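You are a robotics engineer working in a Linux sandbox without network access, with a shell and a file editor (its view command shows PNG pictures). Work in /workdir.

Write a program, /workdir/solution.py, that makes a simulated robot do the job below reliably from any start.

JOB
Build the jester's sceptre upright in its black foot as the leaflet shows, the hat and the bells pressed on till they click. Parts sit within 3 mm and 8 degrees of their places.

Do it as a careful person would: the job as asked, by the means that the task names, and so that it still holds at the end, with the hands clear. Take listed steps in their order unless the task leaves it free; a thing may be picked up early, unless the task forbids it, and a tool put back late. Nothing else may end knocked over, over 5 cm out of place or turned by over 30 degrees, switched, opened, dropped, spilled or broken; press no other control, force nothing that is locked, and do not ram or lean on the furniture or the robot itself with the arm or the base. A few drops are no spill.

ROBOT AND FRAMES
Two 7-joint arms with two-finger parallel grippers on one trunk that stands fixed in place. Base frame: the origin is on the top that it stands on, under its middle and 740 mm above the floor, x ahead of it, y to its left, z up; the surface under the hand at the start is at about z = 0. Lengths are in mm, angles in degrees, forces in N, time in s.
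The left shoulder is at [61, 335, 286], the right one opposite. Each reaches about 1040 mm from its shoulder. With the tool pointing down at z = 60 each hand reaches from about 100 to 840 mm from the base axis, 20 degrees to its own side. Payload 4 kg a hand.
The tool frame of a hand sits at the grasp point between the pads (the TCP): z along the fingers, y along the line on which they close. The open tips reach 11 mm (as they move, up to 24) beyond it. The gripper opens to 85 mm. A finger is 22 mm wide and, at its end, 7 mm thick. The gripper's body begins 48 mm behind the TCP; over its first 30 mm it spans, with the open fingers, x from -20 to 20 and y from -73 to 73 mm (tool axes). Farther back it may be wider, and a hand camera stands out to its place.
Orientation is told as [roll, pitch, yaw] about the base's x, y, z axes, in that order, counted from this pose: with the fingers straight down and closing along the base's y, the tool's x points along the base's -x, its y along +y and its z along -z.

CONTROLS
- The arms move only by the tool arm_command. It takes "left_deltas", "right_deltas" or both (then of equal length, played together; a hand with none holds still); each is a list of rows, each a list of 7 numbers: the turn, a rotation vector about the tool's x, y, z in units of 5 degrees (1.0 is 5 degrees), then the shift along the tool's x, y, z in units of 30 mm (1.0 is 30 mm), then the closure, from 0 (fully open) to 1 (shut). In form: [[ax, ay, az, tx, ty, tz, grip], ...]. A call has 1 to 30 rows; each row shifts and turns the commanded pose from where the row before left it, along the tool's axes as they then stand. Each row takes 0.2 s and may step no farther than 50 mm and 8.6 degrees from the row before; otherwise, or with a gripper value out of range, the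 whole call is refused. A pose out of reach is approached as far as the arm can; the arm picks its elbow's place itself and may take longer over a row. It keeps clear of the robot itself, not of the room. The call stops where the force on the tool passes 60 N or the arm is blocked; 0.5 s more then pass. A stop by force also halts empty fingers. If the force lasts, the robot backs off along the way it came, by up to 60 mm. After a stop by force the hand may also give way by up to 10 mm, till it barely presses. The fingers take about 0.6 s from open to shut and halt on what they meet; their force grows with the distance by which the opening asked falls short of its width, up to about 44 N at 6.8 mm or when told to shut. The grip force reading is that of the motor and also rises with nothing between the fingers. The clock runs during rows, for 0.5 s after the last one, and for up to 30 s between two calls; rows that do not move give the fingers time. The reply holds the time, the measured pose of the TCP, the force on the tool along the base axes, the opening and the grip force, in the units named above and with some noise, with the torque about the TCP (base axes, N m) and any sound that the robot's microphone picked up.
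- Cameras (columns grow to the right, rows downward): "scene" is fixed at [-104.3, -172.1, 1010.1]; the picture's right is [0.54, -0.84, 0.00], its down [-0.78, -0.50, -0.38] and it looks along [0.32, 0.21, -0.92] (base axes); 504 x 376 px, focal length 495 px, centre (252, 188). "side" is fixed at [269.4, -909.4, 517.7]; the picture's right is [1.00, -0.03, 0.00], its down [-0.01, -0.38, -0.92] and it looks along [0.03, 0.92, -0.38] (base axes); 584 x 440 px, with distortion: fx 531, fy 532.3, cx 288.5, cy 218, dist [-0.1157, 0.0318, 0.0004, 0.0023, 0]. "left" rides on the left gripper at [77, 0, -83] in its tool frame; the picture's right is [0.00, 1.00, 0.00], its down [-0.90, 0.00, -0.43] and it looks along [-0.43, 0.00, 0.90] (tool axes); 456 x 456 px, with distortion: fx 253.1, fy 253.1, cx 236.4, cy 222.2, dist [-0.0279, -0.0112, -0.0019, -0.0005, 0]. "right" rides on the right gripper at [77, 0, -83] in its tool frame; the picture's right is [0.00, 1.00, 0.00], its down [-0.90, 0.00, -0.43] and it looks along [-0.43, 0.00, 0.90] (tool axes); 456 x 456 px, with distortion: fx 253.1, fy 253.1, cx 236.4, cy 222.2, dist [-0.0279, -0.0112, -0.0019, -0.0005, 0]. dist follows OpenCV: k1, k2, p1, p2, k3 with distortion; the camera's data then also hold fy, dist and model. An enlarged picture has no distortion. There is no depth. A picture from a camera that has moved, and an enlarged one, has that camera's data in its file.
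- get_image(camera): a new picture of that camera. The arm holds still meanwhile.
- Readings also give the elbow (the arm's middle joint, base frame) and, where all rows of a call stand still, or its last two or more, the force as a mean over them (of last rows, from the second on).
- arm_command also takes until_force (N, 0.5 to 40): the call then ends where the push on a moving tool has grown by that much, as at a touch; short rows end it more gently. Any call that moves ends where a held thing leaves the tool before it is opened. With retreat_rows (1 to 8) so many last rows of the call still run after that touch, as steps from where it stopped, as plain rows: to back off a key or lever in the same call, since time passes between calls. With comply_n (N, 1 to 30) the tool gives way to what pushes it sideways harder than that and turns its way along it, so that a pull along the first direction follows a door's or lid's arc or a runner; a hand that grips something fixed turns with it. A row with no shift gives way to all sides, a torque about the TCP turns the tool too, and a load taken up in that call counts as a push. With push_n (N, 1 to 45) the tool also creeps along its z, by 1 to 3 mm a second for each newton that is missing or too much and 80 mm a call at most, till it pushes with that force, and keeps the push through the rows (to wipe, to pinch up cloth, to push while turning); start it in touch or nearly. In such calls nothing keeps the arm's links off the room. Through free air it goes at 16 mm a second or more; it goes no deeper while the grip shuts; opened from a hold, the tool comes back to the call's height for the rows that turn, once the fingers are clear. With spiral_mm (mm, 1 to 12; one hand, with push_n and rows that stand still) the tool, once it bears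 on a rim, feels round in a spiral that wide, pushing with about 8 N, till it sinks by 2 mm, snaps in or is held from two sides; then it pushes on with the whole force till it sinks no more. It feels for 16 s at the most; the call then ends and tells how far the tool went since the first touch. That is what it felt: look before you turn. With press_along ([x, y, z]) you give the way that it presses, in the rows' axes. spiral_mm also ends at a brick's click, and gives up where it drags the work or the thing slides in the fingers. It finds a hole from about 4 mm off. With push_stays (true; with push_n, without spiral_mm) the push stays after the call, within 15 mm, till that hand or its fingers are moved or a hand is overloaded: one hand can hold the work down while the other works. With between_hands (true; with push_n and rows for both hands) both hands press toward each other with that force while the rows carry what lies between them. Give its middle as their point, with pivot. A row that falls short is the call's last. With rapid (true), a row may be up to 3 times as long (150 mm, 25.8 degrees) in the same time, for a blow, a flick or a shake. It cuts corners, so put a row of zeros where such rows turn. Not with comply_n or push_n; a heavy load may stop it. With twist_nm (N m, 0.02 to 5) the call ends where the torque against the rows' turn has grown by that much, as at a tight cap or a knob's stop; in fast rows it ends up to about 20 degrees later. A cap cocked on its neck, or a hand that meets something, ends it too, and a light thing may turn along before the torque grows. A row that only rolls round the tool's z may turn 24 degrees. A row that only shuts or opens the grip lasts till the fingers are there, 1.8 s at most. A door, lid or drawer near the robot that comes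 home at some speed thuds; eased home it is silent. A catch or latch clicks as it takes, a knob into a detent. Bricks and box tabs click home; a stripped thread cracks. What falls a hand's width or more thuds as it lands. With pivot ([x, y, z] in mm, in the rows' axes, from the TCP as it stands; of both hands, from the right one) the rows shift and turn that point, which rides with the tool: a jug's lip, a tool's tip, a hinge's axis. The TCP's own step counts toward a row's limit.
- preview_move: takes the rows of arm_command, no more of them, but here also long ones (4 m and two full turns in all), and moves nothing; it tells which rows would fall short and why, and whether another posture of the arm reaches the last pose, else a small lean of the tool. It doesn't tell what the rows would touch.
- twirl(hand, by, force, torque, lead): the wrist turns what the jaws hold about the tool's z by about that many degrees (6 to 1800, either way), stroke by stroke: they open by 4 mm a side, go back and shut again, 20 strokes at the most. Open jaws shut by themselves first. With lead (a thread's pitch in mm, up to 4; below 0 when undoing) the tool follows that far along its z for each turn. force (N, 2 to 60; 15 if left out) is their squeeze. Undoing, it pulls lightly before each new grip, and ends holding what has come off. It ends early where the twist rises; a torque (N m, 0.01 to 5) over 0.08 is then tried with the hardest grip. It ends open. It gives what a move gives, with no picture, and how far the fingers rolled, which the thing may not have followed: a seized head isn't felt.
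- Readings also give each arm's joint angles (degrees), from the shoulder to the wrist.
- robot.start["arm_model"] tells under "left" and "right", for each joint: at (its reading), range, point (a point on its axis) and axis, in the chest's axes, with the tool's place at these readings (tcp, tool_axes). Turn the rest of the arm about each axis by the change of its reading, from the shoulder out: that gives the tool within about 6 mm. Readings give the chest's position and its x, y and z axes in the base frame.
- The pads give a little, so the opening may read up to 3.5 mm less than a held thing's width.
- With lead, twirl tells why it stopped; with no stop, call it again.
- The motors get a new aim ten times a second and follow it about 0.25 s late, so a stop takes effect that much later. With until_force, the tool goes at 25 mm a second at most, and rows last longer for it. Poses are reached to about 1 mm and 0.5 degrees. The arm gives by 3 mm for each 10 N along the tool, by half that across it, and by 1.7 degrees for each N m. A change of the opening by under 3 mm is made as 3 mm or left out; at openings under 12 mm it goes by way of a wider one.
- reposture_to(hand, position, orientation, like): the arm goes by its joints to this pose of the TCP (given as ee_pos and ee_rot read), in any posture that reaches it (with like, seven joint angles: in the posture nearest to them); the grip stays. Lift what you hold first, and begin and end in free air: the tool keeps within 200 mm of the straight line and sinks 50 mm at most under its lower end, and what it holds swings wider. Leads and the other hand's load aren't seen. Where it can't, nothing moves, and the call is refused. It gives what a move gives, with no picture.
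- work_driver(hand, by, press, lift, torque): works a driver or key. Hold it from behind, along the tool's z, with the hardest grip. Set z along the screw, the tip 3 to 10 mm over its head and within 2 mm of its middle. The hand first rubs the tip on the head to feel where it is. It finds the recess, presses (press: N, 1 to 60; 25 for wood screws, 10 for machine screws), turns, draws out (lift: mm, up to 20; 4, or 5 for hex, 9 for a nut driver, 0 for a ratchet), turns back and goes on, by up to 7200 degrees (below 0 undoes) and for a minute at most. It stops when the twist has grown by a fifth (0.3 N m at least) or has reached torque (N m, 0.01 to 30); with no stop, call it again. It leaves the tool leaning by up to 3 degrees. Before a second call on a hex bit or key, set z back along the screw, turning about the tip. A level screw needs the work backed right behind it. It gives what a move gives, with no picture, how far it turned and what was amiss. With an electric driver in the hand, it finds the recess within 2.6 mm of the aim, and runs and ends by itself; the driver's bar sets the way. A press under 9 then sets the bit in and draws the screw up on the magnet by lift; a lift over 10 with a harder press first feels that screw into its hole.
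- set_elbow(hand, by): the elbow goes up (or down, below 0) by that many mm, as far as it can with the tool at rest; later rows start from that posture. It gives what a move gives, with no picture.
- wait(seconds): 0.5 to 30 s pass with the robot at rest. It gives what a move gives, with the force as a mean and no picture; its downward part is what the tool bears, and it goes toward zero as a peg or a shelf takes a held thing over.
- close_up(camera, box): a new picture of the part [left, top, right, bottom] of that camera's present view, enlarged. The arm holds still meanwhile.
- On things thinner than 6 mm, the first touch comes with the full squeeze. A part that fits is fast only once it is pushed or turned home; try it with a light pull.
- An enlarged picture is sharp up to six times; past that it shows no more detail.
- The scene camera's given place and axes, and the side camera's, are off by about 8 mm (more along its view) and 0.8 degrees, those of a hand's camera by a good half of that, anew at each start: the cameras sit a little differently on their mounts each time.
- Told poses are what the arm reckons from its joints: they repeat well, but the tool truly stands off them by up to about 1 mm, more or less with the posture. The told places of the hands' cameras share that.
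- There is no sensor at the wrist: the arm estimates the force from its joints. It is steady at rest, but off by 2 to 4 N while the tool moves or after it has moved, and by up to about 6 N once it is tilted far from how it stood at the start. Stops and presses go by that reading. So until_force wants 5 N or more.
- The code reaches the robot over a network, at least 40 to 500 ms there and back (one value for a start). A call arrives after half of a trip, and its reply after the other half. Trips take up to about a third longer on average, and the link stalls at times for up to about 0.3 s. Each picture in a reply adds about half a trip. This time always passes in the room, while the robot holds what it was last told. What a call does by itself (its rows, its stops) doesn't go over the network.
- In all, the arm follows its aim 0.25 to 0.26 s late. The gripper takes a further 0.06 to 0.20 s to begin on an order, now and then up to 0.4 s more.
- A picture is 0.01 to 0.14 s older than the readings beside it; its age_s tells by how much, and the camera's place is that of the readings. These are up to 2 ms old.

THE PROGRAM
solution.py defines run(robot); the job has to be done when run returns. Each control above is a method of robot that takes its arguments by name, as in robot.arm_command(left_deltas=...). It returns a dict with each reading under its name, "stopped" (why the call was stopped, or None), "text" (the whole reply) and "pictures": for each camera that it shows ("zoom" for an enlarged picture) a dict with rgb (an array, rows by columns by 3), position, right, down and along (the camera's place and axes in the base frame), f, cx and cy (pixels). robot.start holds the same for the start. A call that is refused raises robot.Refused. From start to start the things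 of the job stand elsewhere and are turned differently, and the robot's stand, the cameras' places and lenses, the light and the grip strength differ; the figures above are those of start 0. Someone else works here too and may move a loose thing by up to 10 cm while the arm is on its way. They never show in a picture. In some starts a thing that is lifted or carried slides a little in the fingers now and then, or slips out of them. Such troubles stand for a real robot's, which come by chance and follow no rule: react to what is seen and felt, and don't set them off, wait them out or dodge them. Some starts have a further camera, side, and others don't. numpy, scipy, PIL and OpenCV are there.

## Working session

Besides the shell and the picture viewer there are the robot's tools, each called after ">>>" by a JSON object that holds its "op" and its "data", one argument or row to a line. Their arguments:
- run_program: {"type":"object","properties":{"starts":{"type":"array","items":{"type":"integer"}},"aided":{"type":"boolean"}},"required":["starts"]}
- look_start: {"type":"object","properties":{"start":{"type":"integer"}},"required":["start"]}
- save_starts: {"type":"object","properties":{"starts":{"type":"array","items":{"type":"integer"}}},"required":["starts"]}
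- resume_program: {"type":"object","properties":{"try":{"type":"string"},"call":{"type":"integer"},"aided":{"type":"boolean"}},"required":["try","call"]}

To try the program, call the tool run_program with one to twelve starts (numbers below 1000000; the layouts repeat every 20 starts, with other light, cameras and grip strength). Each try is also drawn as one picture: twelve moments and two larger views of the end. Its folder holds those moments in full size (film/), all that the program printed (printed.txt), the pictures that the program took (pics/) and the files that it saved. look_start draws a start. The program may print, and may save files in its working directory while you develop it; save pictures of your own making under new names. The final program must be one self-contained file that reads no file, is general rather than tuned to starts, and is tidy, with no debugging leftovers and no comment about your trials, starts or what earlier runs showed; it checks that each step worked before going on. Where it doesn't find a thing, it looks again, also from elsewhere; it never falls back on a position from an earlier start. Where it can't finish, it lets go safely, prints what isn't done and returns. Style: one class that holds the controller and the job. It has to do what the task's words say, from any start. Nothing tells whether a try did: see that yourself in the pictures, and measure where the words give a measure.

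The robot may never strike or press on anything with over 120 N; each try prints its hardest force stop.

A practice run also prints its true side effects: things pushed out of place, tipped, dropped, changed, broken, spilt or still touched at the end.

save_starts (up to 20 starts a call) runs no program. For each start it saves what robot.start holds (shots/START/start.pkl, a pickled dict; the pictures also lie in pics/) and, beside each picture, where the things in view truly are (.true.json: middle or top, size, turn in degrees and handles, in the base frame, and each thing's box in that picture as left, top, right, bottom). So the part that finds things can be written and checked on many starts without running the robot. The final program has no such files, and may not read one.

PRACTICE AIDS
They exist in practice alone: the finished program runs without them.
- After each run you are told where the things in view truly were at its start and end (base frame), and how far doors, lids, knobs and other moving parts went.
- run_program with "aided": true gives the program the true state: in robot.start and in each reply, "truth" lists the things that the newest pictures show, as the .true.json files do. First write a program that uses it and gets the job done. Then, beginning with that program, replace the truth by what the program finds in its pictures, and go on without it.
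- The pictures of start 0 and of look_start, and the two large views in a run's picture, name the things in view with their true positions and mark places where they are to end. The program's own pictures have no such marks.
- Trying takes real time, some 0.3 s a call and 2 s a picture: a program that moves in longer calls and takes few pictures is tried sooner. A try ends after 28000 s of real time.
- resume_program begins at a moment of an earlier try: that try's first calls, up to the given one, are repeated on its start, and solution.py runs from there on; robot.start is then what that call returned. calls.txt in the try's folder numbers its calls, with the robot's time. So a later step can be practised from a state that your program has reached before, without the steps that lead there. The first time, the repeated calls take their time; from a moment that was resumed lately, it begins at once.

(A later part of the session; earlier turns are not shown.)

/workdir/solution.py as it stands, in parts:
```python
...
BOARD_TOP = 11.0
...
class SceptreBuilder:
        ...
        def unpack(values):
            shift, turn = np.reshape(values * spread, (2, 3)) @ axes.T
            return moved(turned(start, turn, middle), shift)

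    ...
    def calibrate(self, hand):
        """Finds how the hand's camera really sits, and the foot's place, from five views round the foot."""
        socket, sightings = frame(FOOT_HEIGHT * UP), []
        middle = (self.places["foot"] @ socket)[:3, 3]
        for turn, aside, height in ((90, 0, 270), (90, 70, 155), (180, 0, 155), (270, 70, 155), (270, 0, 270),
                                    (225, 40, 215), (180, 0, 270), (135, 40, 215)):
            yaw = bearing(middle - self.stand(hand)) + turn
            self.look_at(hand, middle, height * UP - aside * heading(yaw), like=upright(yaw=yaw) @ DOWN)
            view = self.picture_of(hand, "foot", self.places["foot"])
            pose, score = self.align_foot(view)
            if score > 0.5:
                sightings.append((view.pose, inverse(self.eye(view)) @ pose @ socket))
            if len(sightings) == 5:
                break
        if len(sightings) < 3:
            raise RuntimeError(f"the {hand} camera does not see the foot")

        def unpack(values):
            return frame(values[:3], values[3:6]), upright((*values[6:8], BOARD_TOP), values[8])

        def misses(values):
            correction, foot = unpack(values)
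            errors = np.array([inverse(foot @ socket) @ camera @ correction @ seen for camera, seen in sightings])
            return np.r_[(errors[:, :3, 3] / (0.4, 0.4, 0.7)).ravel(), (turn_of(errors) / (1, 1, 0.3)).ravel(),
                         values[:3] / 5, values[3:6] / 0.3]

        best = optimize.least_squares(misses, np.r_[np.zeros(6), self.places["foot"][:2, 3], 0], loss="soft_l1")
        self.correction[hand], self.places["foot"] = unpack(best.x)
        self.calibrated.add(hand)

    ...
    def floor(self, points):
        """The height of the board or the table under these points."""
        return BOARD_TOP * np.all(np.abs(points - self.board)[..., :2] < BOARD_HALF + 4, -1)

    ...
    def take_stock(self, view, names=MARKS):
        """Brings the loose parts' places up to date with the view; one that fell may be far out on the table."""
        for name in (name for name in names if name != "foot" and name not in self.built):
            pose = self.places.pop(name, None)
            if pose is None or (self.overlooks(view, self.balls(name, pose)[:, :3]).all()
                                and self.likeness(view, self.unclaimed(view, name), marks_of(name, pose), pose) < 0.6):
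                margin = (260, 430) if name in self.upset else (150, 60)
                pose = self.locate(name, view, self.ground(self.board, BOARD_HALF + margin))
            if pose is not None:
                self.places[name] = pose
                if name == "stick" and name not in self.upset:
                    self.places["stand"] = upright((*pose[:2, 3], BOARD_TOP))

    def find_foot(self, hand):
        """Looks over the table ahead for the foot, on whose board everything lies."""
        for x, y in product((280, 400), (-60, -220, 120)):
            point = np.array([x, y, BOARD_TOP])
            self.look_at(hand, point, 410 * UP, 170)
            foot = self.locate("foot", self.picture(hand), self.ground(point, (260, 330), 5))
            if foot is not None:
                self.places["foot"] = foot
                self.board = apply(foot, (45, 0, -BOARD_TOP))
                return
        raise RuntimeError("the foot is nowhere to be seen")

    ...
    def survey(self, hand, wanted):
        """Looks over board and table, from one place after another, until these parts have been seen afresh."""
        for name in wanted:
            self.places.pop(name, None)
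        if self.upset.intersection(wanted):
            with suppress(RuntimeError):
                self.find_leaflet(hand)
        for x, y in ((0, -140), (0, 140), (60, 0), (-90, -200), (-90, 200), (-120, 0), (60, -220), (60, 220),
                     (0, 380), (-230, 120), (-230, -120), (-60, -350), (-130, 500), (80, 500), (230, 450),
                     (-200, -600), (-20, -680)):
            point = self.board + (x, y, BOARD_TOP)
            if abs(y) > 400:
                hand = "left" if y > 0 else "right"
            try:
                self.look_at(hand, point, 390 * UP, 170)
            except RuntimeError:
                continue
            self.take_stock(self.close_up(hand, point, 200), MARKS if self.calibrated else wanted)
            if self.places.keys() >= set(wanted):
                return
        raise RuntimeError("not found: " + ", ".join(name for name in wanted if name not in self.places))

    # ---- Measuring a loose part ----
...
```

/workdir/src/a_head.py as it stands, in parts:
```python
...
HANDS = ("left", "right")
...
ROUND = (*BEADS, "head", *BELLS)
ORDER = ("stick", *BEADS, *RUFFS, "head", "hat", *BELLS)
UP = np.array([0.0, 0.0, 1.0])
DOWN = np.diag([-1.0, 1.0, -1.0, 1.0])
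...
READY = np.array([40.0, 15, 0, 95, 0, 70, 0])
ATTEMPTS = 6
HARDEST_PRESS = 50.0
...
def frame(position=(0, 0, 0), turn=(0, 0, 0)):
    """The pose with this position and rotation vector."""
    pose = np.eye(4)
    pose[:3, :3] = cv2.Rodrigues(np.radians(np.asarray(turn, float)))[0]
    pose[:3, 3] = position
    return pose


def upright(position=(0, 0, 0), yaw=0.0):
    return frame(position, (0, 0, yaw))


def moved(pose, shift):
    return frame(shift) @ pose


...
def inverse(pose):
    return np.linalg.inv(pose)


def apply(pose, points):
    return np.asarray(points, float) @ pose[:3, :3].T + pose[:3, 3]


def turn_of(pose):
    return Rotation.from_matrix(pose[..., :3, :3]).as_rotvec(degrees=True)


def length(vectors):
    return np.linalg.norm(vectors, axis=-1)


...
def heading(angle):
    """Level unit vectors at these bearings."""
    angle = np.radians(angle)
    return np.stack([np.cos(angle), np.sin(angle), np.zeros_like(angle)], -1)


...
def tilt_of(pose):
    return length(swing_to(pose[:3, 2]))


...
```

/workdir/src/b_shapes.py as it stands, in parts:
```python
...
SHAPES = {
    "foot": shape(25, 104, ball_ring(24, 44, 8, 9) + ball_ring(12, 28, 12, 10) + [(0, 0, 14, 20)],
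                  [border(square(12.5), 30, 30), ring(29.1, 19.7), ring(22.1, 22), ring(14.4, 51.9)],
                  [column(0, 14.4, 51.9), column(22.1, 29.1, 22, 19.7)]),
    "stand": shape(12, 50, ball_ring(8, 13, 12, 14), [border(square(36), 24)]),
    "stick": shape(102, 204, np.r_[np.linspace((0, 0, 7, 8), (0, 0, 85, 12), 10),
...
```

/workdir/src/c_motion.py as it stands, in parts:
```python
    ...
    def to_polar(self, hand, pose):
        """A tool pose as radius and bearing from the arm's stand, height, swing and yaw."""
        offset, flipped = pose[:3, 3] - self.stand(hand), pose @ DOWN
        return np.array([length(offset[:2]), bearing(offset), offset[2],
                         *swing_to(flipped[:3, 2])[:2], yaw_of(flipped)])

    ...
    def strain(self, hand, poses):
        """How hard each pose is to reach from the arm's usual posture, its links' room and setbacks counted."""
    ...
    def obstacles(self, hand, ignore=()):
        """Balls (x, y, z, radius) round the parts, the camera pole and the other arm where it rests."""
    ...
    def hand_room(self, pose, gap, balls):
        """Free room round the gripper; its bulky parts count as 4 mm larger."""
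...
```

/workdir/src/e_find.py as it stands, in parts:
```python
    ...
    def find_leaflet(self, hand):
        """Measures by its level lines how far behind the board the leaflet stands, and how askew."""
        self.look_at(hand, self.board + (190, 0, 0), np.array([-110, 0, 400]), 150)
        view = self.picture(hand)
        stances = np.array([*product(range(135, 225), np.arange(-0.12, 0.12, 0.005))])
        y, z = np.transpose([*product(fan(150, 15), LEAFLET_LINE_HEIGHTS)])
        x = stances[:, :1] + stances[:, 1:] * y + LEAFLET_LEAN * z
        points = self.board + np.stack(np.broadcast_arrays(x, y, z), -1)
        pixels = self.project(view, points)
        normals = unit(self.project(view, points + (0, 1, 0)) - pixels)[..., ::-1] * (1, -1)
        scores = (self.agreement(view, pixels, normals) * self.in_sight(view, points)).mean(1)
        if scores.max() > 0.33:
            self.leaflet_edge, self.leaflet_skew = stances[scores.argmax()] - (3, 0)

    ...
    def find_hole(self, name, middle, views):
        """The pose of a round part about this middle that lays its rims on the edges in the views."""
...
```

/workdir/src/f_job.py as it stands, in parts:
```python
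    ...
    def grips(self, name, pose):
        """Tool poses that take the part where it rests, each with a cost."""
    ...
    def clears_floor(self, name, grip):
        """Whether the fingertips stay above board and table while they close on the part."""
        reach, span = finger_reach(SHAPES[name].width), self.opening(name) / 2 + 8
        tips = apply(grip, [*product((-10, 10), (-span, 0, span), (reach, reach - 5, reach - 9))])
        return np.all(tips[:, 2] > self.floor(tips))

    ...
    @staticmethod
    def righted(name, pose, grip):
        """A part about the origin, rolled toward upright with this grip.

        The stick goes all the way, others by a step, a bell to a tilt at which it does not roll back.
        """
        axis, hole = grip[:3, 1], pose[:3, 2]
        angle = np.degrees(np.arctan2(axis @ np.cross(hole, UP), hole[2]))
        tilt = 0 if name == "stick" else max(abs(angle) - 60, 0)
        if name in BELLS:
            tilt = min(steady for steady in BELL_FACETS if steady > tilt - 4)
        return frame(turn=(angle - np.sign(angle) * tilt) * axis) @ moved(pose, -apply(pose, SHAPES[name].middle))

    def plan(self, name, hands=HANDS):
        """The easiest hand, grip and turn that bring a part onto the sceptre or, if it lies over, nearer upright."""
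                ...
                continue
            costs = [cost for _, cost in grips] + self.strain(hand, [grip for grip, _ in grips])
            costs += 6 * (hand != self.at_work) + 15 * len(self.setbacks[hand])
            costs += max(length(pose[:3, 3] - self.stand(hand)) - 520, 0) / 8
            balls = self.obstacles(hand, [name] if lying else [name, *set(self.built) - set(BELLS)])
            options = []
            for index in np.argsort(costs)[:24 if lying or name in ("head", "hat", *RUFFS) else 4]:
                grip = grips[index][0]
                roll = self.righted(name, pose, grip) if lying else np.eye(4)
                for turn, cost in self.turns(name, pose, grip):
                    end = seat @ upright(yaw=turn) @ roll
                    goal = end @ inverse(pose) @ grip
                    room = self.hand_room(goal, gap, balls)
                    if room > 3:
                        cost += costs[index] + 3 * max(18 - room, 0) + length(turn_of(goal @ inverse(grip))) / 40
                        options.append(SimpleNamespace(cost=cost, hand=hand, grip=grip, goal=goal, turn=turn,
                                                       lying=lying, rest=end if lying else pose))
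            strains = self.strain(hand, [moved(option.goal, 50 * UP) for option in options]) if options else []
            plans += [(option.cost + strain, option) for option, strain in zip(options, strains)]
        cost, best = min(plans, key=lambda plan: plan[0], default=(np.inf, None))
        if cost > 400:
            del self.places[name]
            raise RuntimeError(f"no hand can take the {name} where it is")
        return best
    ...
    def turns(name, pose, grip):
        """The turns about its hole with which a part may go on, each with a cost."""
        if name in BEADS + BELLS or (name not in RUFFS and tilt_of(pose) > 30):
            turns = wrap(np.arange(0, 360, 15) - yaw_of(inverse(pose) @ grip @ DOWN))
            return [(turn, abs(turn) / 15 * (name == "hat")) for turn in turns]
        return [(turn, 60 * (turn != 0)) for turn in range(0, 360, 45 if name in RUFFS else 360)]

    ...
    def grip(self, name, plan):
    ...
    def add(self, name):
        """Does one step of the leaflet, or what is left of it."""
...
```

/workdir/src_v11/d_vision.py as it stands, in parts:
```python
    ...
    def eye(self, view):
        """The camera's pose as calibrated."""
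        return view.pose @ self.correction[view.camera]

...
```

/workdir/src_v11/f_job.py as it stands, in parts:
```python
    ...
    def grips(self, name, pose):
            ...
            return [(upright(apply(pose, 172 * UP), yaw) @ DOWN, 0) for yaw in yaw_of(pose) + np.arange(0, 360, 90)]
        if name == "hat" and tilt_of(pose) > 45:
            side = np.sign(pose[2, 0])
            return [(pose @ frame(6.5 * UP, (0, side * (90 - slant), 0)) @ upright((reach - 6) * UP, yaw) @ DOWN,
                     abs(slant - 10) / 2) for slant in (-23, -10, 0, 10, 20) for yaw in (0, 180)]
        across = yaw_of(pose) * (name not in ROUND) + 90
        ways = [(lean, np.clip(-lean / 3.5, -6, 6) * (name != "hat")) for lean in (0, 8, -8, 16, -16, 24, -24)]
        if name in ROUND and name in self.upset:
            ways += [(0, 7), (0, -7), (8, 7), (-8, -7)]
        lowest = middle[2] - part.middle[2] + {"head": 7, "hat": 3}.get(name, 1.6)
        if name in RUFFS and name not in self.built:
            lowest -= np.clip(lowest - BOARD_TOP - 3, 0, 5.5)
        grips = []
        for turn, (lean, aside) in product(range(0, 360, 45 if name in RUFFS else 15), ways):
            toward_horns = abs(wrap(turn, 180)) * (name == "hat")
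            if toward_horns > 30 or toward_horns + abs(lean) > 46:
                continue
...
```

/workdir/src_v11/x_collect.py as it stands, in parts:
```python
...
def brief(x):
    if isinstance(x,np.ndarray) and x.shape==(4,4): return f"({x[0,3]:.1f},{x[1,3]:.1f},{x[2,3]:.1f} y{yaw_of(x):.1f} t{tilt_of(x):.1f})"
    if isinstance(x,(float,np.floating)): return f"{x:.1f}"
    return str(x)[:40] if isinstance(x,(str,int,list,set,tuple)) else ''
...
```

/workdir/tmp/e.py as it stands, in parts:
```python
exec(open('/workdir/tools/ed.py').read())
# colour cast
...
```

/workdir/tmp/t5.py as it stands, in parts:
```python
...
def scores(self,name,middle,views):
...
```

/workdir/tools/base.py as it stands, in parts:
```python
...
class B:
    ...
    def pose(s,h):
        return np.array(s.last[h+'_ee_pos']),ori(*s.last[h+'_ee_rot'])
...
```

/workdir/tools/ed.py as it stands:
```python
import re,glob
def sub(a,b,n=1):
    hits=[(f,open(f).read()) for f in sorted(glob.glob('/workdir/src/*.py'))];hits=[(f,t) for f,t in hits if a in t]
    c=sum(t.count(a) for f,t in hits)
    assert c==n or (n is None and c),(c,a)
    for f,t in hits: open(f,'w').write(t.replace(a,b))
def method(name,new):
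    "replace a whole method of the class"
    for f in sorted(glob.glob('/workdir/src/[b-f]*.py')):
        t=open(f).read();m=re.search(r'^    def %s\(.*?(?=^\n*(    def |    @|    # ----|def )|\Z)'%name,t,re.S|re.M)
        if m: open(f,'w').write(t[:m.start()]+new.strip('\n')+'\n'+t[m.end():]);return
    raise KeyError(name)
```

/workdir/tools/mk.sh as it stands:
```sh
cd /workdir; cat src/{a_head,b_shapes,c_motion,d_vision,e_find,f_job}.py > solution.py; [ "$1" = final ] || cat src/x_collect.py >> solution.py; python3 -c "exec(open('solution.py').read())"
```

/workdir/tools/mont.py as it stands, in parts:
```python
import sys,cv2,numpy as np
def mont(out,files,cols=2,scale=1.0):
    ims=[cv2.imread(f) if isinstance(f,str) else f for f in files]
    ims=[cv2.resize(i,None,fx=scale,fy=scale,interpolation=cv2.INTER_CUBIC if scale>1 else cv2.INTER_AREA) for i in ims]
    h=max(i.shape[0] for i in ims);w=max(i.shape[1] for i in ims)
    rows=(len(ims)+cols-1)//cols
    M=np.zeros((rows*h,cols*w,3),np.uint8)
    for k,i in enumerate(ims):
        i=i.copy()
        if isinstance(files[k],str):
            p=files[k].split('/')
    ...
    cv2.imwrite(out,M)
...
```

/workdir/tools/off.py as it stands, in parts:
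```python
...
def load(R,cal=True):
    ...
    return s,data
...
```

```bash
cd /workdir; export OMP_NUM_THREADS=1 OPENBLAS_NUM_THREADS=1; grep -n "ways +=" src/f_job.py; cat > tmp/p182.py <<'E'
exec(open('/workdir/tools/off.py').read())
s,data=load('056_start182',False)
d=data[143];s.places=dict(d[4]);s.correction=d[5];s.board=apply(s.places['foot'],(45,0,-11))
s.built=list(ORDER[:-2]);n='bell 2';s.upset.add(n);s.leaflet_edge,s.leaflet_skew=150,-.065;s.at_work='left'
for h in HANDS: s.reply[h+'_joint angles']=[-55,10,0,90,0,80,0]
views=[data[i][2] for i in range(139,144)]
P=s.find_hole(n,np.array([483.1,-26,8.]),views);s.places[n]=P;print(brief(P),P[:3,2])
for h in HANDS:
    b=s.obstacles(h,[n])
    for g,c in s.grips(n,P):
        if s.clears_floor(n,g) and (r:=s.hand_room(g,28,b))>.5:
            print(h,s.to_polar(h,g).round(),'cost',c,'room',round(r,1),'above',round(s.hand_room(g@frame(-50*UP),28,b),1),'hole',round(200*abs(g[:3,1]@P[:3,2])),'strain',s.strain(h,[g]).round())
try:
    p=s.plan(n);print(p.cost,p.hand,s.to_polar(p.hand,p.grip).round(),s.to_polar(p.hand,p.goal).round(),s.strain(p.hand,[moved(p.goal,50*UP)]),brief(p.rest))
except RuntimeError as e: print(e)
E
python3 tmp/p182.py
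```

```text
22:            ways += product((0, 8, -8, 16, -16), (4, -4, 7, -7))
(486.0,-31.1,11.9 y0.0 t123.7) [-0.41  0.72 -0.55]
left [552. -40.  29.  -0. -16. 180.] cost 40.0 room 1.6 above 39.8 hole 145 strain [0.]
left [551. -40.  29.  -0. -24. 180.] cost 60.0 room 2.3 above 15.4 hole 145 strain [56.]
left [552. -40.  29.  -0. -16. 180.] cost 40.0 room 2.1 above 40.3 hole 145 strain [0.]
left [553. -40.  27.   0.   0.  -0.] cost 0.0 room 2.6 above 30.4 hole 145 strain [0.]
left [553. -40.  28.   0.   8.  -0.] cost 20.0 room 5.0 above 26.7 hole 145 strain [2.]
left [553. -40.  28.  -0.  -8.  -0.] cost 20.0 room 2.0 above 22.0 hole 145 strain [0.]
left [552. -40.  29.  -0. -16.  -0.] cost 40.0 room 1.6 above -1.2 hole 145 strain [0.]
left [551. -40.  29.  -0. -24.  -0.] cost 60.0 room 2.3 above -12.1 hole 145 strain [55.]
left [554. -40.  28.  -0.  -8.  -0.] cost 24.0 room 0.5 above 23.7 hole 145 strain [0.]
left [552. -40.  29.  -0. -16.  -0.] cost 40.0 room 2.1 above -1.8 hole 145 strain [0.]
right [520.  36.  29.  -0. -16. 180.] cost 40.0 room 1.6 above 39.8 hole 145 strain [0.]
right [519.  36.  29.  -0. -24. 180.] cost 60.0 room 2.3 above 15.4 hole 145 strain [58.]
right [519.  36.  29.  -0. -16. 180.] cost 40.0 room 2.1 above 40.3 hole 145 strain [0.]
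right [521.  36.  27.   0.   0.  -0.] cost 0.0 room 2.6 above 30.4 hole 145 strain [1.]
right [521.  36.  28.   0.   8.  -0.] cost 20.0 room 5.0 above 26.7 hole 145 strain [5.]
right [521.  36.  28.  -0.  -8.  -0.] cost 20.0 room 2.0 above 22.0 hole 145 strain [0.]
right [520.  36.  29.  -0. -16.  -0.] cost 40.0 room 1.6 above -1.2 hole 145 strain [0.]
right [519.  36.  29.  -0. -24.  -0.] cost 60.0 room 2.3 above -12.1 hole 145 strain [58.]
right [522.  36.  28.  -0.  -8.  -0.] cost 24.0 room 0.5 above 23.7 hole 145 strain [0.]
right [519.  36.  29.  -0. -16.  -0.] cost 40.0 room 2.1 above -1.8 hole 145 strain [0.]
178.28519106689902 right [521.  36.  27.   0.   0.  -0.] [560.  66.  34.   0.  39.   0.] [0.] (281.0,175.8,20.7 y47.2 t99.6)
```

```bash
cd /workdir; export OMP_NUM_THREADS=1 OPENBLAS_NUM_THREADS=1; cat > tmp/p183.py <<'E'
exec(open('/workdir/tools/off.py').read())
s,data=load('056_start182',False)
d=data[143];s.places=dict(d[4]);s.correction=d[5];s.board=apply(s.places['foot'],(45,0,-11))
s.built=list(ORDER[:-2]);n='bell 2';s.upset.add(n);s.leaflet_edge,s.leaflet_skew=150,-.065;s.at_work='left'
for h in HANDS: s.reply[h+'_joint angles']=[-55,10,0,90,0,80,0]
for tilt in (45,79,104,120,122.6,150,178):
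    out=[]
    for b in (0,45,75,90,105,117,120,150,180):
        P=frame((483.,-26,8),tilt*heading(b+90))@frame(-7*UP);s.places[n]=P
        try: p=s.plan(n);out.append(f'{b}:{tilt_of(p.rest):.0f}/{tilt_of(p.goal@DOWN):.0f}')
        except RuntimeError: out.append(f'{b}:NONE')
    print(tilt,*out,flush=True)
E
timeout 500 python3 tmp/p183.py
```

```text
45 0:0/61 45:30/35 75:43/15 90:45/0 105:43/15 117:39/24 120:38/27 150:21/41 180:0/45
79 0:NONE 45:47/71 75:71/69 90:79/0 105:71/53 117:63/47 120:60/49 150:35/57 180:20/59
104 0:NONE 45:70/63 75:86/71 90:98/56 105:86/55 117:76/57 120:75/55 150:52/61 180:45/59
120 0:NONE 45:81/66 75:98/68 90:106/56 105:98/52 117:83/63 120:83/60 150:65/62 180:62/58
122.6 0:NONE 45:81/69 75:98/70 90:108/56 105:98/54 117:99/41 120:83/63 150:80/47 180:62/61
150 0:104/62 45:103/70 75:119/64 90:119/56 105:119/48 117:103/61 120:103/60 150:104/49 180:104/46
178 0:124/70 45:124/71 75:124/71 90:124/56 105:124/55 117:124/55 120:124/55 150:124/54 180:124/54
```

```bash
cd /workdir; export OMP_NUM_THREADS=1 OPENBLAS_NUM_THREADS=1; sed -e 's/for tilt in (.*):/for tilt in (79,121.3,122.6):/' -e 's/for b in (.*):/for b in (0,20,115,117,119,121):/' tmp/p183.py > tmp/p184.py
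python3 - <<'E'
exec(open('tools/ed.py').read())
sub("ways += product((0, 8, -8, 16, -16), (4, -4, 7, -7))","ways += [(0, 7), (0, -7), (8, 7), (-8, -7)]")
E
echo old grips; python3 tmp/p184.py
python3 - <<'E'
exec(open('tools/ed.py').read())
sub("ways += [(0, 7), (0, -7), (8, 7), (-8, -7)]","ways += product((0, 8, -8, 16, -16), (4, -4, 7, -7))")
sub('''    def righted(name, pose, grip):
        """A part about the origin, rolled toward upright with this grip.

        The stick goes all the way, others by a step, a bell to a tilt at which it does not roll back.
        """''','''    def rolls(name, pose, grip):
        """A lying part about the origin, rolled toward upright with this grip, each way with a cost.

        The stick goes all the way, others by a step, a bell to a tilt at which it does not roll back.
        Where the grip allows no roll, a round part is first carried into the open as it lies.
        """''')
sub('''        return frame(turn=(angle - np.sign(angle) * tilt) * axis) @ moved(pose, -apply(pose, SHAPES[name].middle))
''','''        centred = moved(pose, -apply(pose, SHAPES[name].middle))
        return [(frame(turn=(angle - np.sign(angle) * tilt) * axis) @ centred, 0)] + [(centred, 150)] * (name in ROUND)
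''')
sub('''                roll = self.righted(name, pose, grip) if lying else np.eye(4)
                for turn, cost in self.turns(name, pose, grip):
''','''                rolls = self.rolls(name, pose, grip) if lying else [(np.eye(4), 0)]
                for (roll, roll_cost), (turn, cost) in product(rolls, self.turns(name, pose, grip)):
''')
sub('''                        cost += costs[index] + 3 * max(18 - room, 0) + length(turn_of(goal @ inverse(grip))) / 40
''','''                        cost += costs[index] + roll_cost + 3 * max(18 - room, 0)
                        cost += length(turn_of(goal @ inverse(grip))) / 40
''')
E
echo new; time python3 tmp/p184.py; grep -n righted src/*.py
```

```text
old grips
79 0:NONE 20:NONE 115:65/45 117:63/47 119:61/48 121:59/49
121.3 0:NONE 20:NONE 115:99/41 117:99/39 119:83/62 121:83/61
122.6 0:NONE 20:NONE 115:99/43 117:99/41 119:83/64 121:82/62
new
79 0:79/0 20:79/0 115:65/45 117:63/47 119:61/48 121:59/49
121.3 0:121/0 20:121/0 115:99/41 117:99/39 119:83/62 121:83/61
122.6 0:123/0 20:123/0 115:99/43 117:99/41 119:83/64 121:82/62
real	0m10.021s
user	0m9.763s
sys	0m0.256s
```

```bash
cd /workdir; grep -n "self.board = " src/*.py; for s in 182 106 116 108; do grep -m1 "locate foot" runs/056_start$s/log.txt; done; grep -h -m1 "locate foot" runs/0{14,32,38}_*/log.txt | sed 's/.*err//' | xargs
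```

```text
src/b_shapes.py:212:        self.board = None
src/e_find.py:112:                self.board = apply(foot, (45, 0, -BOARD_TOP))
    locate foot 0 (312.8,-20.4,11.0 y0.0 t0.0) err [14.8 -0.4  0. ] y0 T0
    locate foot 0 (247.6,35.9,11.0 y-0.0 t0.0) err [-0.4  5.9  0. ] y-0 T0
    locate foot 0 (302.2,-63.6,11.0 y0.0 t0.0) err [4.2 6.4 0. ] y0 T0
    locate foot 0 (243.9,35.1,11.0 y0.0 t0.0) err [-4.1  5.1  0. ] y0 T0
[ 1.8 -1.8 -0. ] y-0 T0 [2.4 6.6 0. ] y-0 T0 [ 3.8 2.6 -0. ] y0 T0 [ 0. -0.2 0. ] y0 T0 [-0.3 1.8 0. ] y0 T0 [2.4 1.6 0. ] y-0 T0 [-0.4 1.6 0. ] y-0 T0 [ 1.5 -5.4 -0. ] y-0 T0 [1.3 2. 0. ] y0 T0 [-0.1 3.8 -0. ] y0 T0 [ 0.9 2.5 -0. ] y-0 T0 [-1.5 -5.7 -0. ] y-0 T0 [-4.8 2.8 0. ] y-0 T0 [ 1.6 -2.2 0. ] y0 T0 [2.5 6.2 0. ] y-0 T0 [1.5 4.5 0. ] y0 T0 [ 1.7 -2. -0. ] y-0 T0 [ 2.6 -1.3 -0. ] y0 T0 [1.5 2.2 0. ] y-0 T0 [ 5. -4.6 0. ] y0 T0 [-0.5 6.1 0. ] y0 T0 [-5.9 2.6 0. ] y-0 T0 [-4.3 4.8 0. ] y0 T0 [ 1. 0.5 -0. ] y-0 T0 [-0. 2.5 -0. ] y-0 T0 [-4.2 3.9 0. ] y0 T0
```

```bash
cd /workdir; python3 - <<'E'
exec(open('tools/ed.py').read())
sub('''                self.places["foot"] = foot
                self.board = apply(foot, (45, 0, -BOARD_TOP))
''','''                self.note_foot(foot)
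''')
sub('''    def find_foot(self, hand):
''','''    def note_foot(self, foot):
        """Keeps the foot's place and that of the board on which it stands."""
        self.places["foot"] = foot
        self.board = apply(foot, (45, 0, -BOARD_TOP))

    def find_foot(self, hand):
''')
sub('''        self.correction[hand], self.places["foot"] = unpack(best.x)
''','''        self.correction[hand], foot = unpack(best.x)
        self.note_foot(foot)
''')
E
bash tools/mk.sh final; python3 tools/lint.py; awk 'length>120' solution.py
bash tools/mk.sh; cat tmp/strip.py >> solution.py; python3 -c "exec(open('solution.py').read())"
```

```text
undefined attrs set() unused {'build', '__init__'}
unused globals set()
mount undefined {'trouble'} unused set()
persist undefined {'trouble'} unused set()
```

>>> {"op": "run_program", "data": {
  "starts": [182,113,119,118],
  "aided": true
}}

```text
start 182: the program ran to its end; ended at 1282 s after 802 calls; force stops 0; side effects: none; picture: runs/057_start182/film.png
truly, at the start (base frame, mm): striped stick middle [418.0, -235.0, 117.0], turned -90.0 degrees; green bead middle [332.0, 165.0, 19.0], turned 49.0 degrees; yellow bead middle [284.0, 84.0, 19.0], turned -127.0 degrees; red bead middle [277.0, 177.0, 19.0], turned -67.0 degrees; large lilac ruff middle [408.0, 90.0, 23.0], turned -90.0 degrees; small pink ruff middle [398.0, 180.0, 23.0], turned -90.0 degrees; jester head middle [422.0, -31.0, 30.0], turned 175.0 degrees; jester hat middle [388.0, -135.0, 36.0], turned -90.0 degrees; gold bell middle [346.0, -118.0, 19.0], turned -133.0 degrees; gold bell middle [271.0, -203.0, 19.0], turned 160.0 degrees; gold bell middle [360.0, -216.0, 19.0], turned 24.0 degrees; sceptre leaflet middle [610.0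, -49.0, 133.0], turned -86.0 degrees; sceptre work board middle [343.0, -20.0, 18.0], turned -90.0 degrees; iron foot middle [298.0, -20.0, 26.0], turned -90.0 degrees; teal painting t-shirt middle [570.0, -514.0, 36.0], its own corners (two of the hem, then the upper outer ends) [[649.0, -509.0, 5.0], [577.0, -518.0, 5.0], [521.0, -416.0, 5.0], [625.0, -591.0, 5.0]], the middle of its top edge [486.0, -491.0, 9.0], 20% lying open; shirt basket middle [573.0, -505.0, 45.0], turned 90.0 degrees
truly, at the end (base frame, mm): striped stick middle [298.0, -20.0, 123.0], turned -90.0 degrees; green bead middle [297.0, -20.0, 119.0], turned 46.0 degrees; yellow bead middle [298.0, -19.0, 134.0], turned -117.0 degrees; red bead middle [298.0, -19.0, 150.0], turned -64.0 degrees; large lilac ruff middle [298.0, -19.0, 162.0], turned -89.0 degrees; small pink ruff middle [298.0, -20.0, 169.0], turned -89.0 degrees; jester head middle [298.0, -20.0, 191.0], turned -88.0 degrees; jester hat middle [298.0, -20.0, 236.0], turned -89.0 degrees; gold bell middle [299.0, -60.0, 258.0], turned -145.0 degrees; gold bell middle [297.0, 20.0, 258.0], turned 18.0 degrees; gold bell middle [298.0, -20.0, 263.0], turned -43.0 degrees; folded teal t-shirt middle [313.0, -555.0, 31.0], turned -89.0 degrees; folded teal t-shirt middle [323.0, -551.0, 10.0], turned -91.0 degrees; red tape gun middle [187.0, -786.0, 29.0], turned 10.0 degrees
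Trouble: the red bead slipped out of the fingers
Trouble: the bell 1 slipped out of the fingers
Trouble: the bell 2 slipped out of the fingers
The sceptre is built.

start 113: the program ran to its end; ended at 1359 s after 884 calls; force stops 0; side effects: none; picture: runs/057_start113/film.png
truly, at the start (base frame, mm): striped stick middle [418.0, -285.0, 117.0], turned -90.0 degrees; green bead middle [281.0, 54.0, 19.0], turned -126.0 degrees; yellow bead middle [321.0, 111.0, 19.0], turned 155.0 degrees; red bead middle [341.0, 67.0, 19.0], turned -90.0 degrees; large lilac ruff middle [408.0, 40.0, 23.0], turned -90.0 degrees; small pink ruff middle [398.0, 130.0, 23.0], turned -90.0 degrees; jester head middle [432.0, -40.0, 30.0], turned 101.0 degrees; jester hat middle [350.0, -187.0, 23.0], turned -108.0 degrees; gold bell middle [330.0, -276.0, 19.0], turned 89.0 degrees; gold bell middle [279.0, -171.0, 19.0], turned -61.0 degrees; gold bell middle [273.0, -278.0, 19.0], turned 57.0 degrees; sceptre leaflet middle [606.0, -17.0, 133.0], turned -95.0 degrees; teal painting t-shirt middle [570.0, -564.0, 36.0], its own corners (two of the hem, then the upper outer ends) [[649.0, -559.0, 5.0], [577.0, -568.0, 5.0], [521.0, -466.0, 5.0], [625.0, -641.0, 5.0]], the middle of its top edge [486.0, -541.0, 9.0], 20% lying open; shirt basket middle [573.0, -555.0, 45.0], turned 90.0 degrees; folded teal t-shirt middle [313.0, -605.0, 31.0], turned -89.0 degrees; sceptre work board middle [343.0, -70.0, 18.0], turned -90.0 degrees
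truly, at the end (base frame, mm): striped stick middle [298.0, -70.0, 123.0], turned -90.0 degrees; green bead middle [298.0, -70.0, 119.0], turned -126.0 degrees; yellow bead middle [298.0, -70.0, 134.0], turned -172.0 degrees; red bead middle [298.0, -69.0, 150.0], turned 78.0 degrees; large lilac ruff middle [298.0, -69.0, 162.0], turned -90.0 degrees; small pink ruff middle [298.0, -70.0, 169.0], turned -91.0 degrees; jester head middle [298.0, -69.0, 191.0], turned -89.0 degrees; jester hat middle [298.0, -70.0, 237.0], turned -90.0 degrees; gold bell middle [298.0, -30.0, 259.0], turned -134.0 degrees; gold bell middle [298.0, -110.0, 259.0], turned -61.0 degrees; gold bell middle [298.0, -70.0, 264.0], turned 86.0 degrees; folded teal t-shirt middle [313.0, -605.0, 31.0], turned -89.0 degrees; folded teal t-shirt middle [323.0, -601.0, 10.0], turned -91.0 degrees; red tape gun middle [187.0, -836.0, 29.0], turned 10.0 degrees; teal painting t-shirt middle [570.0, -564.0, 36.0], its own corners (two of the hem, then the upper outer ends) [[649.0, -559.0, 5.0], [577.0, -568.0, 5.0], [521.0, -466.0, 5.0], [625.0, -641.0, 5.0]], the middle of its top edge [486.0, -541.0, 9.0], 20% lying open
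Trouble: the red bead slipped out of the fingers
Trouble: the left hand was stopped (stopped in row 10 (left hand): the held thing left the tool; the commanded pose is now the measured one)
Trouble: the bell 2 slipped out of the fingers
The sceptre is built.

start 119: the program ran to its end; ended at 1412 s after 845 calls; force stops 0; side effects: none; picture: runs/057_start119/film.png
truly, at the start (base frame, mm): striped stick middle [418.0, -335.0, 117.0], turned -90.0 degrees; green bead middle [268.0, 66.0, 19.0], turned -162.0 degrees; yellow bead middle [403.0, -193.0, 19.0], turned -112.0 degrees; red bead middle [341.0, 17.0, 19.0], turned -90.0 degrees; large lilac ruff middle [408.0, -10.0, 23.0], turned -90.0 degrees; small pink ruff middle [398.0, 80.0, 23.0], turned -90.0 degrees; jester head middle [396.0, -131.0, 30.0], turned -2.0 degrees; jester hat middle [409.0, -261.0, 23.0], turned -10.0 degrees; gold bell middle [353.0, -40.0, 19.0], turned 143.0 degrees; gold bell middle [253.0, -197.0, 19.0], turned -142.0 degrees; gold bell middle [352.0, -330.0, 19.0], turned 117.0 degrees; sceptre leaflet middle [629.0, -101.0, 133.0], turned -90.0 degrees; sceptre work board middle [343.0, -120.0, 18.0], turned -90.0 degrees; iron foot middle [298.0, -120.0, 26.0], turned -90.0 degrees; teal painting t-shirt middle [570.0, -614.0, 36.0], its own corners (two of the hem, then the upper outer ends) [[649.0, -609.0, 5.0], [577.0, -618.0, 5.0], [521.0, -516.0, 5.0], [625.0, -691.0, 5.0]], the middle of its top edge [486.0, -591.0, 9.0], 20% lying open; shirt basket middle [573.0, -605.0, 45.0], turned 90.0 degrees
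truly, at the end (base frame, mm): striped stick middle [298.0, -120.0, 123.0], turned -90.0 degrees; green bead middle [298.0, -120.0, 119.0], turned -95.0 degrees; yellow bead middle [298.0, -119.0, 134.0], turned -111.0 degrees; red bead middle [298.0, -120.0, 150.0], turned -73.0 degrees; large lilac ruff middle [298.0, -119.0, 162.0], turned -90.0 degrees; small pink ruff middle [298.0, -120.0, 169.0], turned -90.0 degrees; jester head middle [298.0, -119.0, 191.0], turned -90.0 degrees; jester hat middle [298.0, -120.0, 237.0], turned -91.0 degrees; gold bell middle [353.0, -40.0, 19.0], turned 143.0 degrees; gold bell middle [275.0, -752.0, 8.0], turned -20.0 degrees; gold bell middle [298.0, -120.0, 264.0], turned -12.0 degrees; folded teal t-shirt middle [313.0, -655.0, 31.0], turned -89.0 degrees; folded teal t-shirt middle [323.0, -651.0, 10.0], turned -91.0 degrees; red tape gun middle [187.0, -886.0, 29.0], turned 10.0 degrees; teal painting t-shirt middle [570.0, -614.0, 36.0], its own corners (two of the hem, then the upper outer ends) [[649.0, -609.0, 5.0], [577.0, -618.0, 5.0], [521.0, -516.0, 5.0], [625.0, -691.0, 5.0]], the middle of its top edge [486.0, -591.0, 9.0], 20% lying open; shirt basket middle [573.0, -605.0, 45.0], turned 90.0 degrees
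Trouble: the green bead slipped out of the fingers
Trouble: the red bead slipped out of the fingers
Trouble: the bell 1 slipped out of the fingers
Trouble: the bell 2 slipped out of the fingers
Trouble: not found: bell 2
Trouble: the left hand finds no clear way
Trouble: the left hand finds no clear way
Trouble: the left hand finds no clear way
Trouble: the right hand was stopped (stopped in row 18 (right hand): the held thing left the tool; the commanded pose is now the measured one)
Not done: bell 2, bell 3

start 118: the program ran to its end; ended at 1346 s after 726 calls; force stops 0; side effects: none; picture: runs/057_start118/film.png
truly, at the start (base frame, mm): striped stick middle [418.0, -385.0, 117.0], turned -90.0 degrees; green bead middle [338.0, -292.0, 19.0], turned -66.0 degrees; yellow bead middle [312.0, 19.0, 19.0], turned 125.0 degrees; red bead middle [263.0, 5.0, 19.0], turned 24.0 degrees; large lilac ruff middle [408.0, -60.0, 23.0], turned -90.0 degrees; small pink ruff middle [398.0, 30.0, 23.0], turned -90.0 degrees; jester head middle [272.0, -270.0, 30.0], turned -81.0 degrees; jester hat middle [334.0, -378.0, 23.0], turned 112.0 degrees; gold bell middle [433.0, -283.0, 19.0], turned 74.0 degrees; gold bell middle [377.0, -115.0, 19.0], turned -41.0 degrees; gold bell middle [259.0, -371.0, 19.0], turned -171.0 degrees; teal painting t-shirt middle [570.0, -664.0, 36.0], its own corners (two of the hem, then the upper outer ends) [[649.0, -660.0, 5.0], [577.0, -668.0, 5.0], [521.0, -566.0, 5.0], [625.0, -741.0, 5.0]], the middle of its top edge [486.0, -641.0, 9.0], 20% lying open; shirt basket middle [573.0, -655.0, 45.0], turned 90.0 degrees; folded teal t-shirt middle [313.0, -705.0, 31.0], turned -89.0 degrees; folded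 teal t-shirt middle [323.0, -701.0, 10.0], turned -91.0 degrees; sceptre leaflet middle [621.0, -233.0, 133.0], turned -89.0 degrees
truly, at the end (base frame, mm): striped stick middle [298.0, -170.0, 123.0], turned -90.0 degrees; green bead middle [298.0, -170.0, 119.0], turned 150.0 degrees; yellow bead middle [297.0, -170.0, 134.0], turned 120.0 degrees; red bead middle [298.0, -171.0, 150.0], turned 25.0 degrees; large lilac ruff middle [298.0, -171.0, 162.0], turned -90.0 degrees; small pink ruff middle [298.0, -170.0, 169.0], turned -90.0 degrees; jester head middle [298.0, -170.0, 191.0], turned -89.0 degrees; jester hat middle [298.0, -170.0, 237.0], turned -90.0 degrees; gold bell middle [515.0, -131.0, 8.0], turned -35.0 degrees; gold bell middle [298.0, -130.0, 259.0], turned -99.0 degrees; gold bell middle [298.0, -170.0, 264.0], turned -18.0 degrees; folded teal t-shirt middle [313.0, -705.0, 31.0], turned -89.0 degrees; folded teal t-shirt middle [323.0, -701.0, 10.0], turned -91.0 degrees; teal painting t-shirt middle [570.0, -664.0, 36.0], its own corners (two of the hem, then the upper outer ends) [[649.0, -660.0, 5.0], [577.0, -668.0, 5.0], [521.0, -566.0, 5.0], [625.0, -741.0, 5.0]], the middle of its top edge [486.0, -641.0, 9.0], 20% lying open; red tape gun middle [187.0, -936.0, 29.0], turned 10.0 degrees; shirt basket middle [573.0, -655.0, 45.0], turned 90.0 degrees
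Trouble: the green bead slipped out of the fingers
Trouble: the bell 1 slipped out of the fingers
Trouble: the bell 2 slipped out of the fingers
Trouble: the fingers missed the bell 2
Trouble: no hand can take the bell 3 where it is
Trouble: no hand can take the bell 3 where it is
Trouble: no hand can take the bell 3 where it is
Trouble: no hand can take the bell 3 where it is
Trouble: no hand can take the bell 3 where it is
Trouble: no hand can take the bell 3 where it is
Not done: bell 3
```

```bash
cd /workdir; for s in 182 113 119 118; do echo == $s; grep -E "practice|leaflet" runs/057_start$s/log.txt | cut -c1-60 | uniq | head -9; done; echo; awk '/practice drop\) bell 2/{f=1} f' runs/057_start119/log.txt | grep -v -E "ball of|put_back| add #[0-9]* bell" | head -50 | cut -c1-130; echo;  awk '/practice drop\) bell 2/{f=1} f' runs/057_start118/log.txt | grep -E "FAIL|grip|locate" | cut -c1-130 | head -24
```

```text
== 182
FAIL (practice drop) red bead 140 21 edge 165
  leaflet 163.0 -0.07499999999999996
FAIL (practice drop) bell 1 130 -125 edge 175
  leaflet 163.0 -0.06499999999999995
FAIL (practice drop) bell 2 163 -72 edge 171
  leaflet 163.0 -0.06999999999999995
== 113
FAIL (practice drop) red bead 144 -50 edge 157
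  leaflet 157.0 0.0950000000000002
  leaflet 156.0 0.08500000000000019
FAIL (practice drop) bell 2 151 -24 edge 160
  leaflet 157.0 0.1000000000000002
== 119
FAIL (practice drop) green bead 164 -146 edge 190
  leaflet 184.0 1.1102230246251565e-16
  leaflet 184.0 -0.004999999999999893
FAIL (practice drop) bell 1 130 -21 edge 190
  leaflet 185.0 1.1102230246251565e-16
FAIL (practice drop) bell 2 182 49 edge 190
  leaflet 183.0 1.1102230246251565e-16
  leaflet 185.0 -0.004999999999999893
== 118
FAIL (practice drop) green bead 146 -53 edge 182
  leaflet 176.0 -0.004999999999999893
FAIL (practice drop) bell 1 130 52 edge 180
  leaflet 175.0 1.1102230246251565e-16
FAIL (practice drop) bell 2 172 39 edge 181
  leaflet 176.0 -0.004999999999999893

FAIL (practice drop) bell 2 182 49 edge 190
FAIL add #623 the bell 2 slipped out of the fingers
  survey #625 left ['bell 2']
  leaflet 183.0 1.1102230246251565e-16
  park #683 left
FAIL add #692 not found: bell 2
  survey #692 right ['bell 2']
  leaflet 185.0 -0.004999999999999893
  park #735 right
  park #742 right
  park #755 left
    locate bell 2 166 (53.6,-442.5,0.0 y0.0 t0.0) err [-1.7  0.4 -0.4] y0 T152
  examine #760 left bell 2 (53.6,-435.6,27.4 y90.0 t172.0)
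  park #760 right
  park #762 left
FAIL add #764 the left hand finds no clear way
  examine #765 right bell 2 (53.6,-445.3,28.2 y90.0 t156.0)
  park #765 left
    fit bell 2 168 (54.5,-442.6,0.1 y-0.0 t0.0) 0.94 err [-0.7  0.4 -0.4] y-0 T152
    fit bell 2 171 (52.4,-440.3,14.2 y0.4 t153.7) 0.50 err [-0.8  0.4  0.5] y0 T152
    fit bell 2 168 (52.4,-440.3,14.1 y0.4 t153.7) 0.63 err [-0.7  0.3  0.4] y0 T152
  examine #784 left bell 2 (55.4,-443.5,28.9 y135.0 t164.0)
  park #784 right
  park #787 left
FAIL add #789 the left hand finds no clear way
  examine #789 right bell 2 (54.5,-445.4,29.0 y90.0 t156.0)
  park #789 left
    fit bell 2 173 (52.5,-440.0,13.9 y0.4 t153.7) 0.64 err [-0.6  0.6  0.2] y0 T152
    fit bell 2 176 (52.6,-440.3,14.6 y0.2 t154.9) 0.49 err [-0.7  0.4  0.9] y-0 T152
    fit bell 2 173 (52.6,-440.1,14.6 y0.2 t154.9) 0.66 err [-0.6  0.6  0.8] y-0 T152
  examine #808 left bell 2 (55.5,-443.2,29.3 y135.0 t164.0)
  park #808 right
  park #811 left
FAIL add #813 the left hand finds no clear way
  examine #813 right bell 2 (54.6,-445.2,29.4 y90.0 t156.0)
  park #813 left
    fit bell 2 178 (52.6,-440.2,14.3 y0.2 t154.9) 0.65 err [-0.6  0.5  0.5] y-0 T152
    fit bell 2 181 (52.6,-440.3,14.4 y3.8 t154.4) 0.41 err [-0.6  0.5  0.6] y0 T152
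    fit bell 2 178 (52.5,-440.2,14.4 y3.8 t154.4) 0.64 err [-0.6  0.5  0.6] y0 T152
    fit bell 2 182 (52.8,-440.1,14.4 y3.8 t154.4) 0.68 err [-0.4  0.6  0.6] y0 T152
  grip #835 bell 2  right 183 52 [115. -93.  29.  24.  -0.  90.]
   ! 841 arm_command heard: thud
   ! 841 arm_command stopped in row 18 (right hand): the held thing left the tool; the commanded pose is now the measured one
FAIL add #841 the right hand was stopped (stopped in row 18 (right hand): the held thing left the tool; the commanded pose is now 
  park #843 right
real 1403 cpu 115

FAIL (practice drop) bell 2 172 39 edge 181
FAIL add #598 the bell 2 slipped out of the fingers
    locate bell 2 136 (376.1,-119.2,11.0 y0.0 t0.0) err [-0.9 -4.2 -0.5] y0 T0
    locate bell 3 137 (513.9,-131.1,-0.0 y0.0 t0.0) err [-1.1 -0.1 -0.5] y0 T0
  grip #627 bell 2  right 21 15 [ 383.   34.   38.   -8.    2. -105.]
FAIL add #631 the fingers missed the bell 2
    locate bell 2 144 (392.0,-167.9,11.0 y0.0 t0.0) err [-1.   0.1 -0.5] y0 T0
  grip #667 bell 2  right 22 -60 [370.  26.  38.   2.   8. 165.]
FAIL add #705 no hand can take the bell 3 where it is
    locate bell 3 160 (513.8,-130.4,0.0 y0.0 t0.0) err [-1.2  0.6 -0.5] y0 T0
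FAIL add #711 no hand can take the bell 3 where it is
    locate bell 3 161 (515.0,-129.9,-0.0 y0.0 t0.0) err [-0.   1.1 -0.5] y0 T0
FAIL add #714 no hand can take the bell 3 where it is
    locate bell 3 162 (515.1,-130.1,0.0 y0.0 t0.0) err [ 0.1  0.9 -0.5] y0 T0
FAIL add #717 no hand can take the bell 3 where it is
    locate bell 3 163 (515.1,-130.1,0.0 y0.0 t0.0) err [ 0.1  0.9 -0.5] y0 T0
FAIL add #720 no hand can take the bell 3 where it is
    locate bell 3 164 (515.1,-130.1,0.0 y0.0 t0.0) err [ 0.1  0.9 -0.5] y0 T0
FAIL add #723 no hand can take the bell 3 where it is
```

```bash
cd /workdir; export OMP_NUM_THREADS=1 OPENBLAS_NUM_THREADS=1; python3 - <<'E'
exec(open('tools/ed.py').read())
sub('stances[scores.argmax()] - (3, 0)','stances[scores.argmax()]');sub('ATTEMPTS = 6','ATTEMPTS = 9')
E
cat > tmp/p118.py <<'E'
exec(open('/workdir/tools/off.py').read())
s,data=load('057_start118',False)
d=data[162];s.places=dict(d[4]);s.correction=d[5];s.note_foot(s.places['foot'])
s.built=list(ORDER[:-1]);n='bell 3';s.at_work='right'
for h in HANDS: s.reply[h+'_joint angles']=[-55,10,0,90,0,80,0]
for up in (False,True):
  for e in (176,179):
    s.upset={n} if up else set();s.leaflet_edge,s.leaflet_skew=e,-.005;s.places[n]=upright((515.1,-130.1,0))
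    try: p=s.plan(n);print('upset',up,e,p.hand,round(p.cost))
    except RuntimeError as x: print('upset',up,e,x)
E
python3 tmp/p118.py; grep -n "upset" src/[a-f]*.py
```

```text
upset False 176 no hand can take the bell 3 where it is
upset False 179 right 159
upset True 176 right 76
upset True 179 right 58
src/b_shapes.py:144:def resting_poses(name, upset):
src/b_shapes.py:152:        return [[frame(4 * UP)]] + all_round(frame((-87.5, 0, 8.5), (0, 88, 0))) * upset
src/b_shapes.py:218:        self.upset = set()
src/e_find.py:69:        for poses in resting_poses(name, name in self.upset):
src/e_find.py:97:                margin = (260, 430) if name in self.upset else (150, 60)
src/e_find.py:101:                if name == "stick" and name not in self.upset:
src/e_find.py:138:        if self.upset.intersection(wanted):
src/e_find.py:232:        if not tall and (name in self.upset or score < 0.6):
src/f_job.py:21:        if name in ROUND and name in self.upset:
src/f_job.py:185:            turns = fan(45, 9) if "stick" in self.upset else fan(24, 12)
src/f_job.py:234:            return FOOT_HEIGHT - SOCKET_FLOOR, -5 if name in self.upset else -1.5, 4
src/f_job.py:308:        self.upset.add(name)
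src/f_job.py:404:        self.upset.add(held.name)
```

```bash
cd /workdir; export OMP_NUM_THREADS=1 OPENBLAS_NUM_THREADS=1; python3 - <<'E'
exec(open('tools/ed.py').read())
sub('''                self.places[name] = pose
                if name == "stick" and name not in self.upset:
''','''                self.places[name] = pose
                if self.floor(pose[:3, 3]) < BOARD_TOP:
                    self.upset.add(name)
                if name == "stick" and name not in self.upset:
''')
sub('''        raise RuntimeError("not found: " + ", ".join(name for name in wanted if name not in self.places))
''','''        missing = [name for name in wanted if name not in self.places]
        self.upset.update(missing)
        raise RuntimeError("not found: " + ", ".join(missing))
''')
E
bash tools/mk.sh final; python3 tools/lint.py; awk 'length>120' solution.py; rm -rf src_v12; cp -r src src_v12; diff solution_v11.py solution.py | grep -c '^[<>]'
```

```text
undefined attrs set() unused {'__init__', 'build'}
unused globals set()
mount undefined {'trouble'} unused set()
persist undefined {'trouble'} unused set()
64
```

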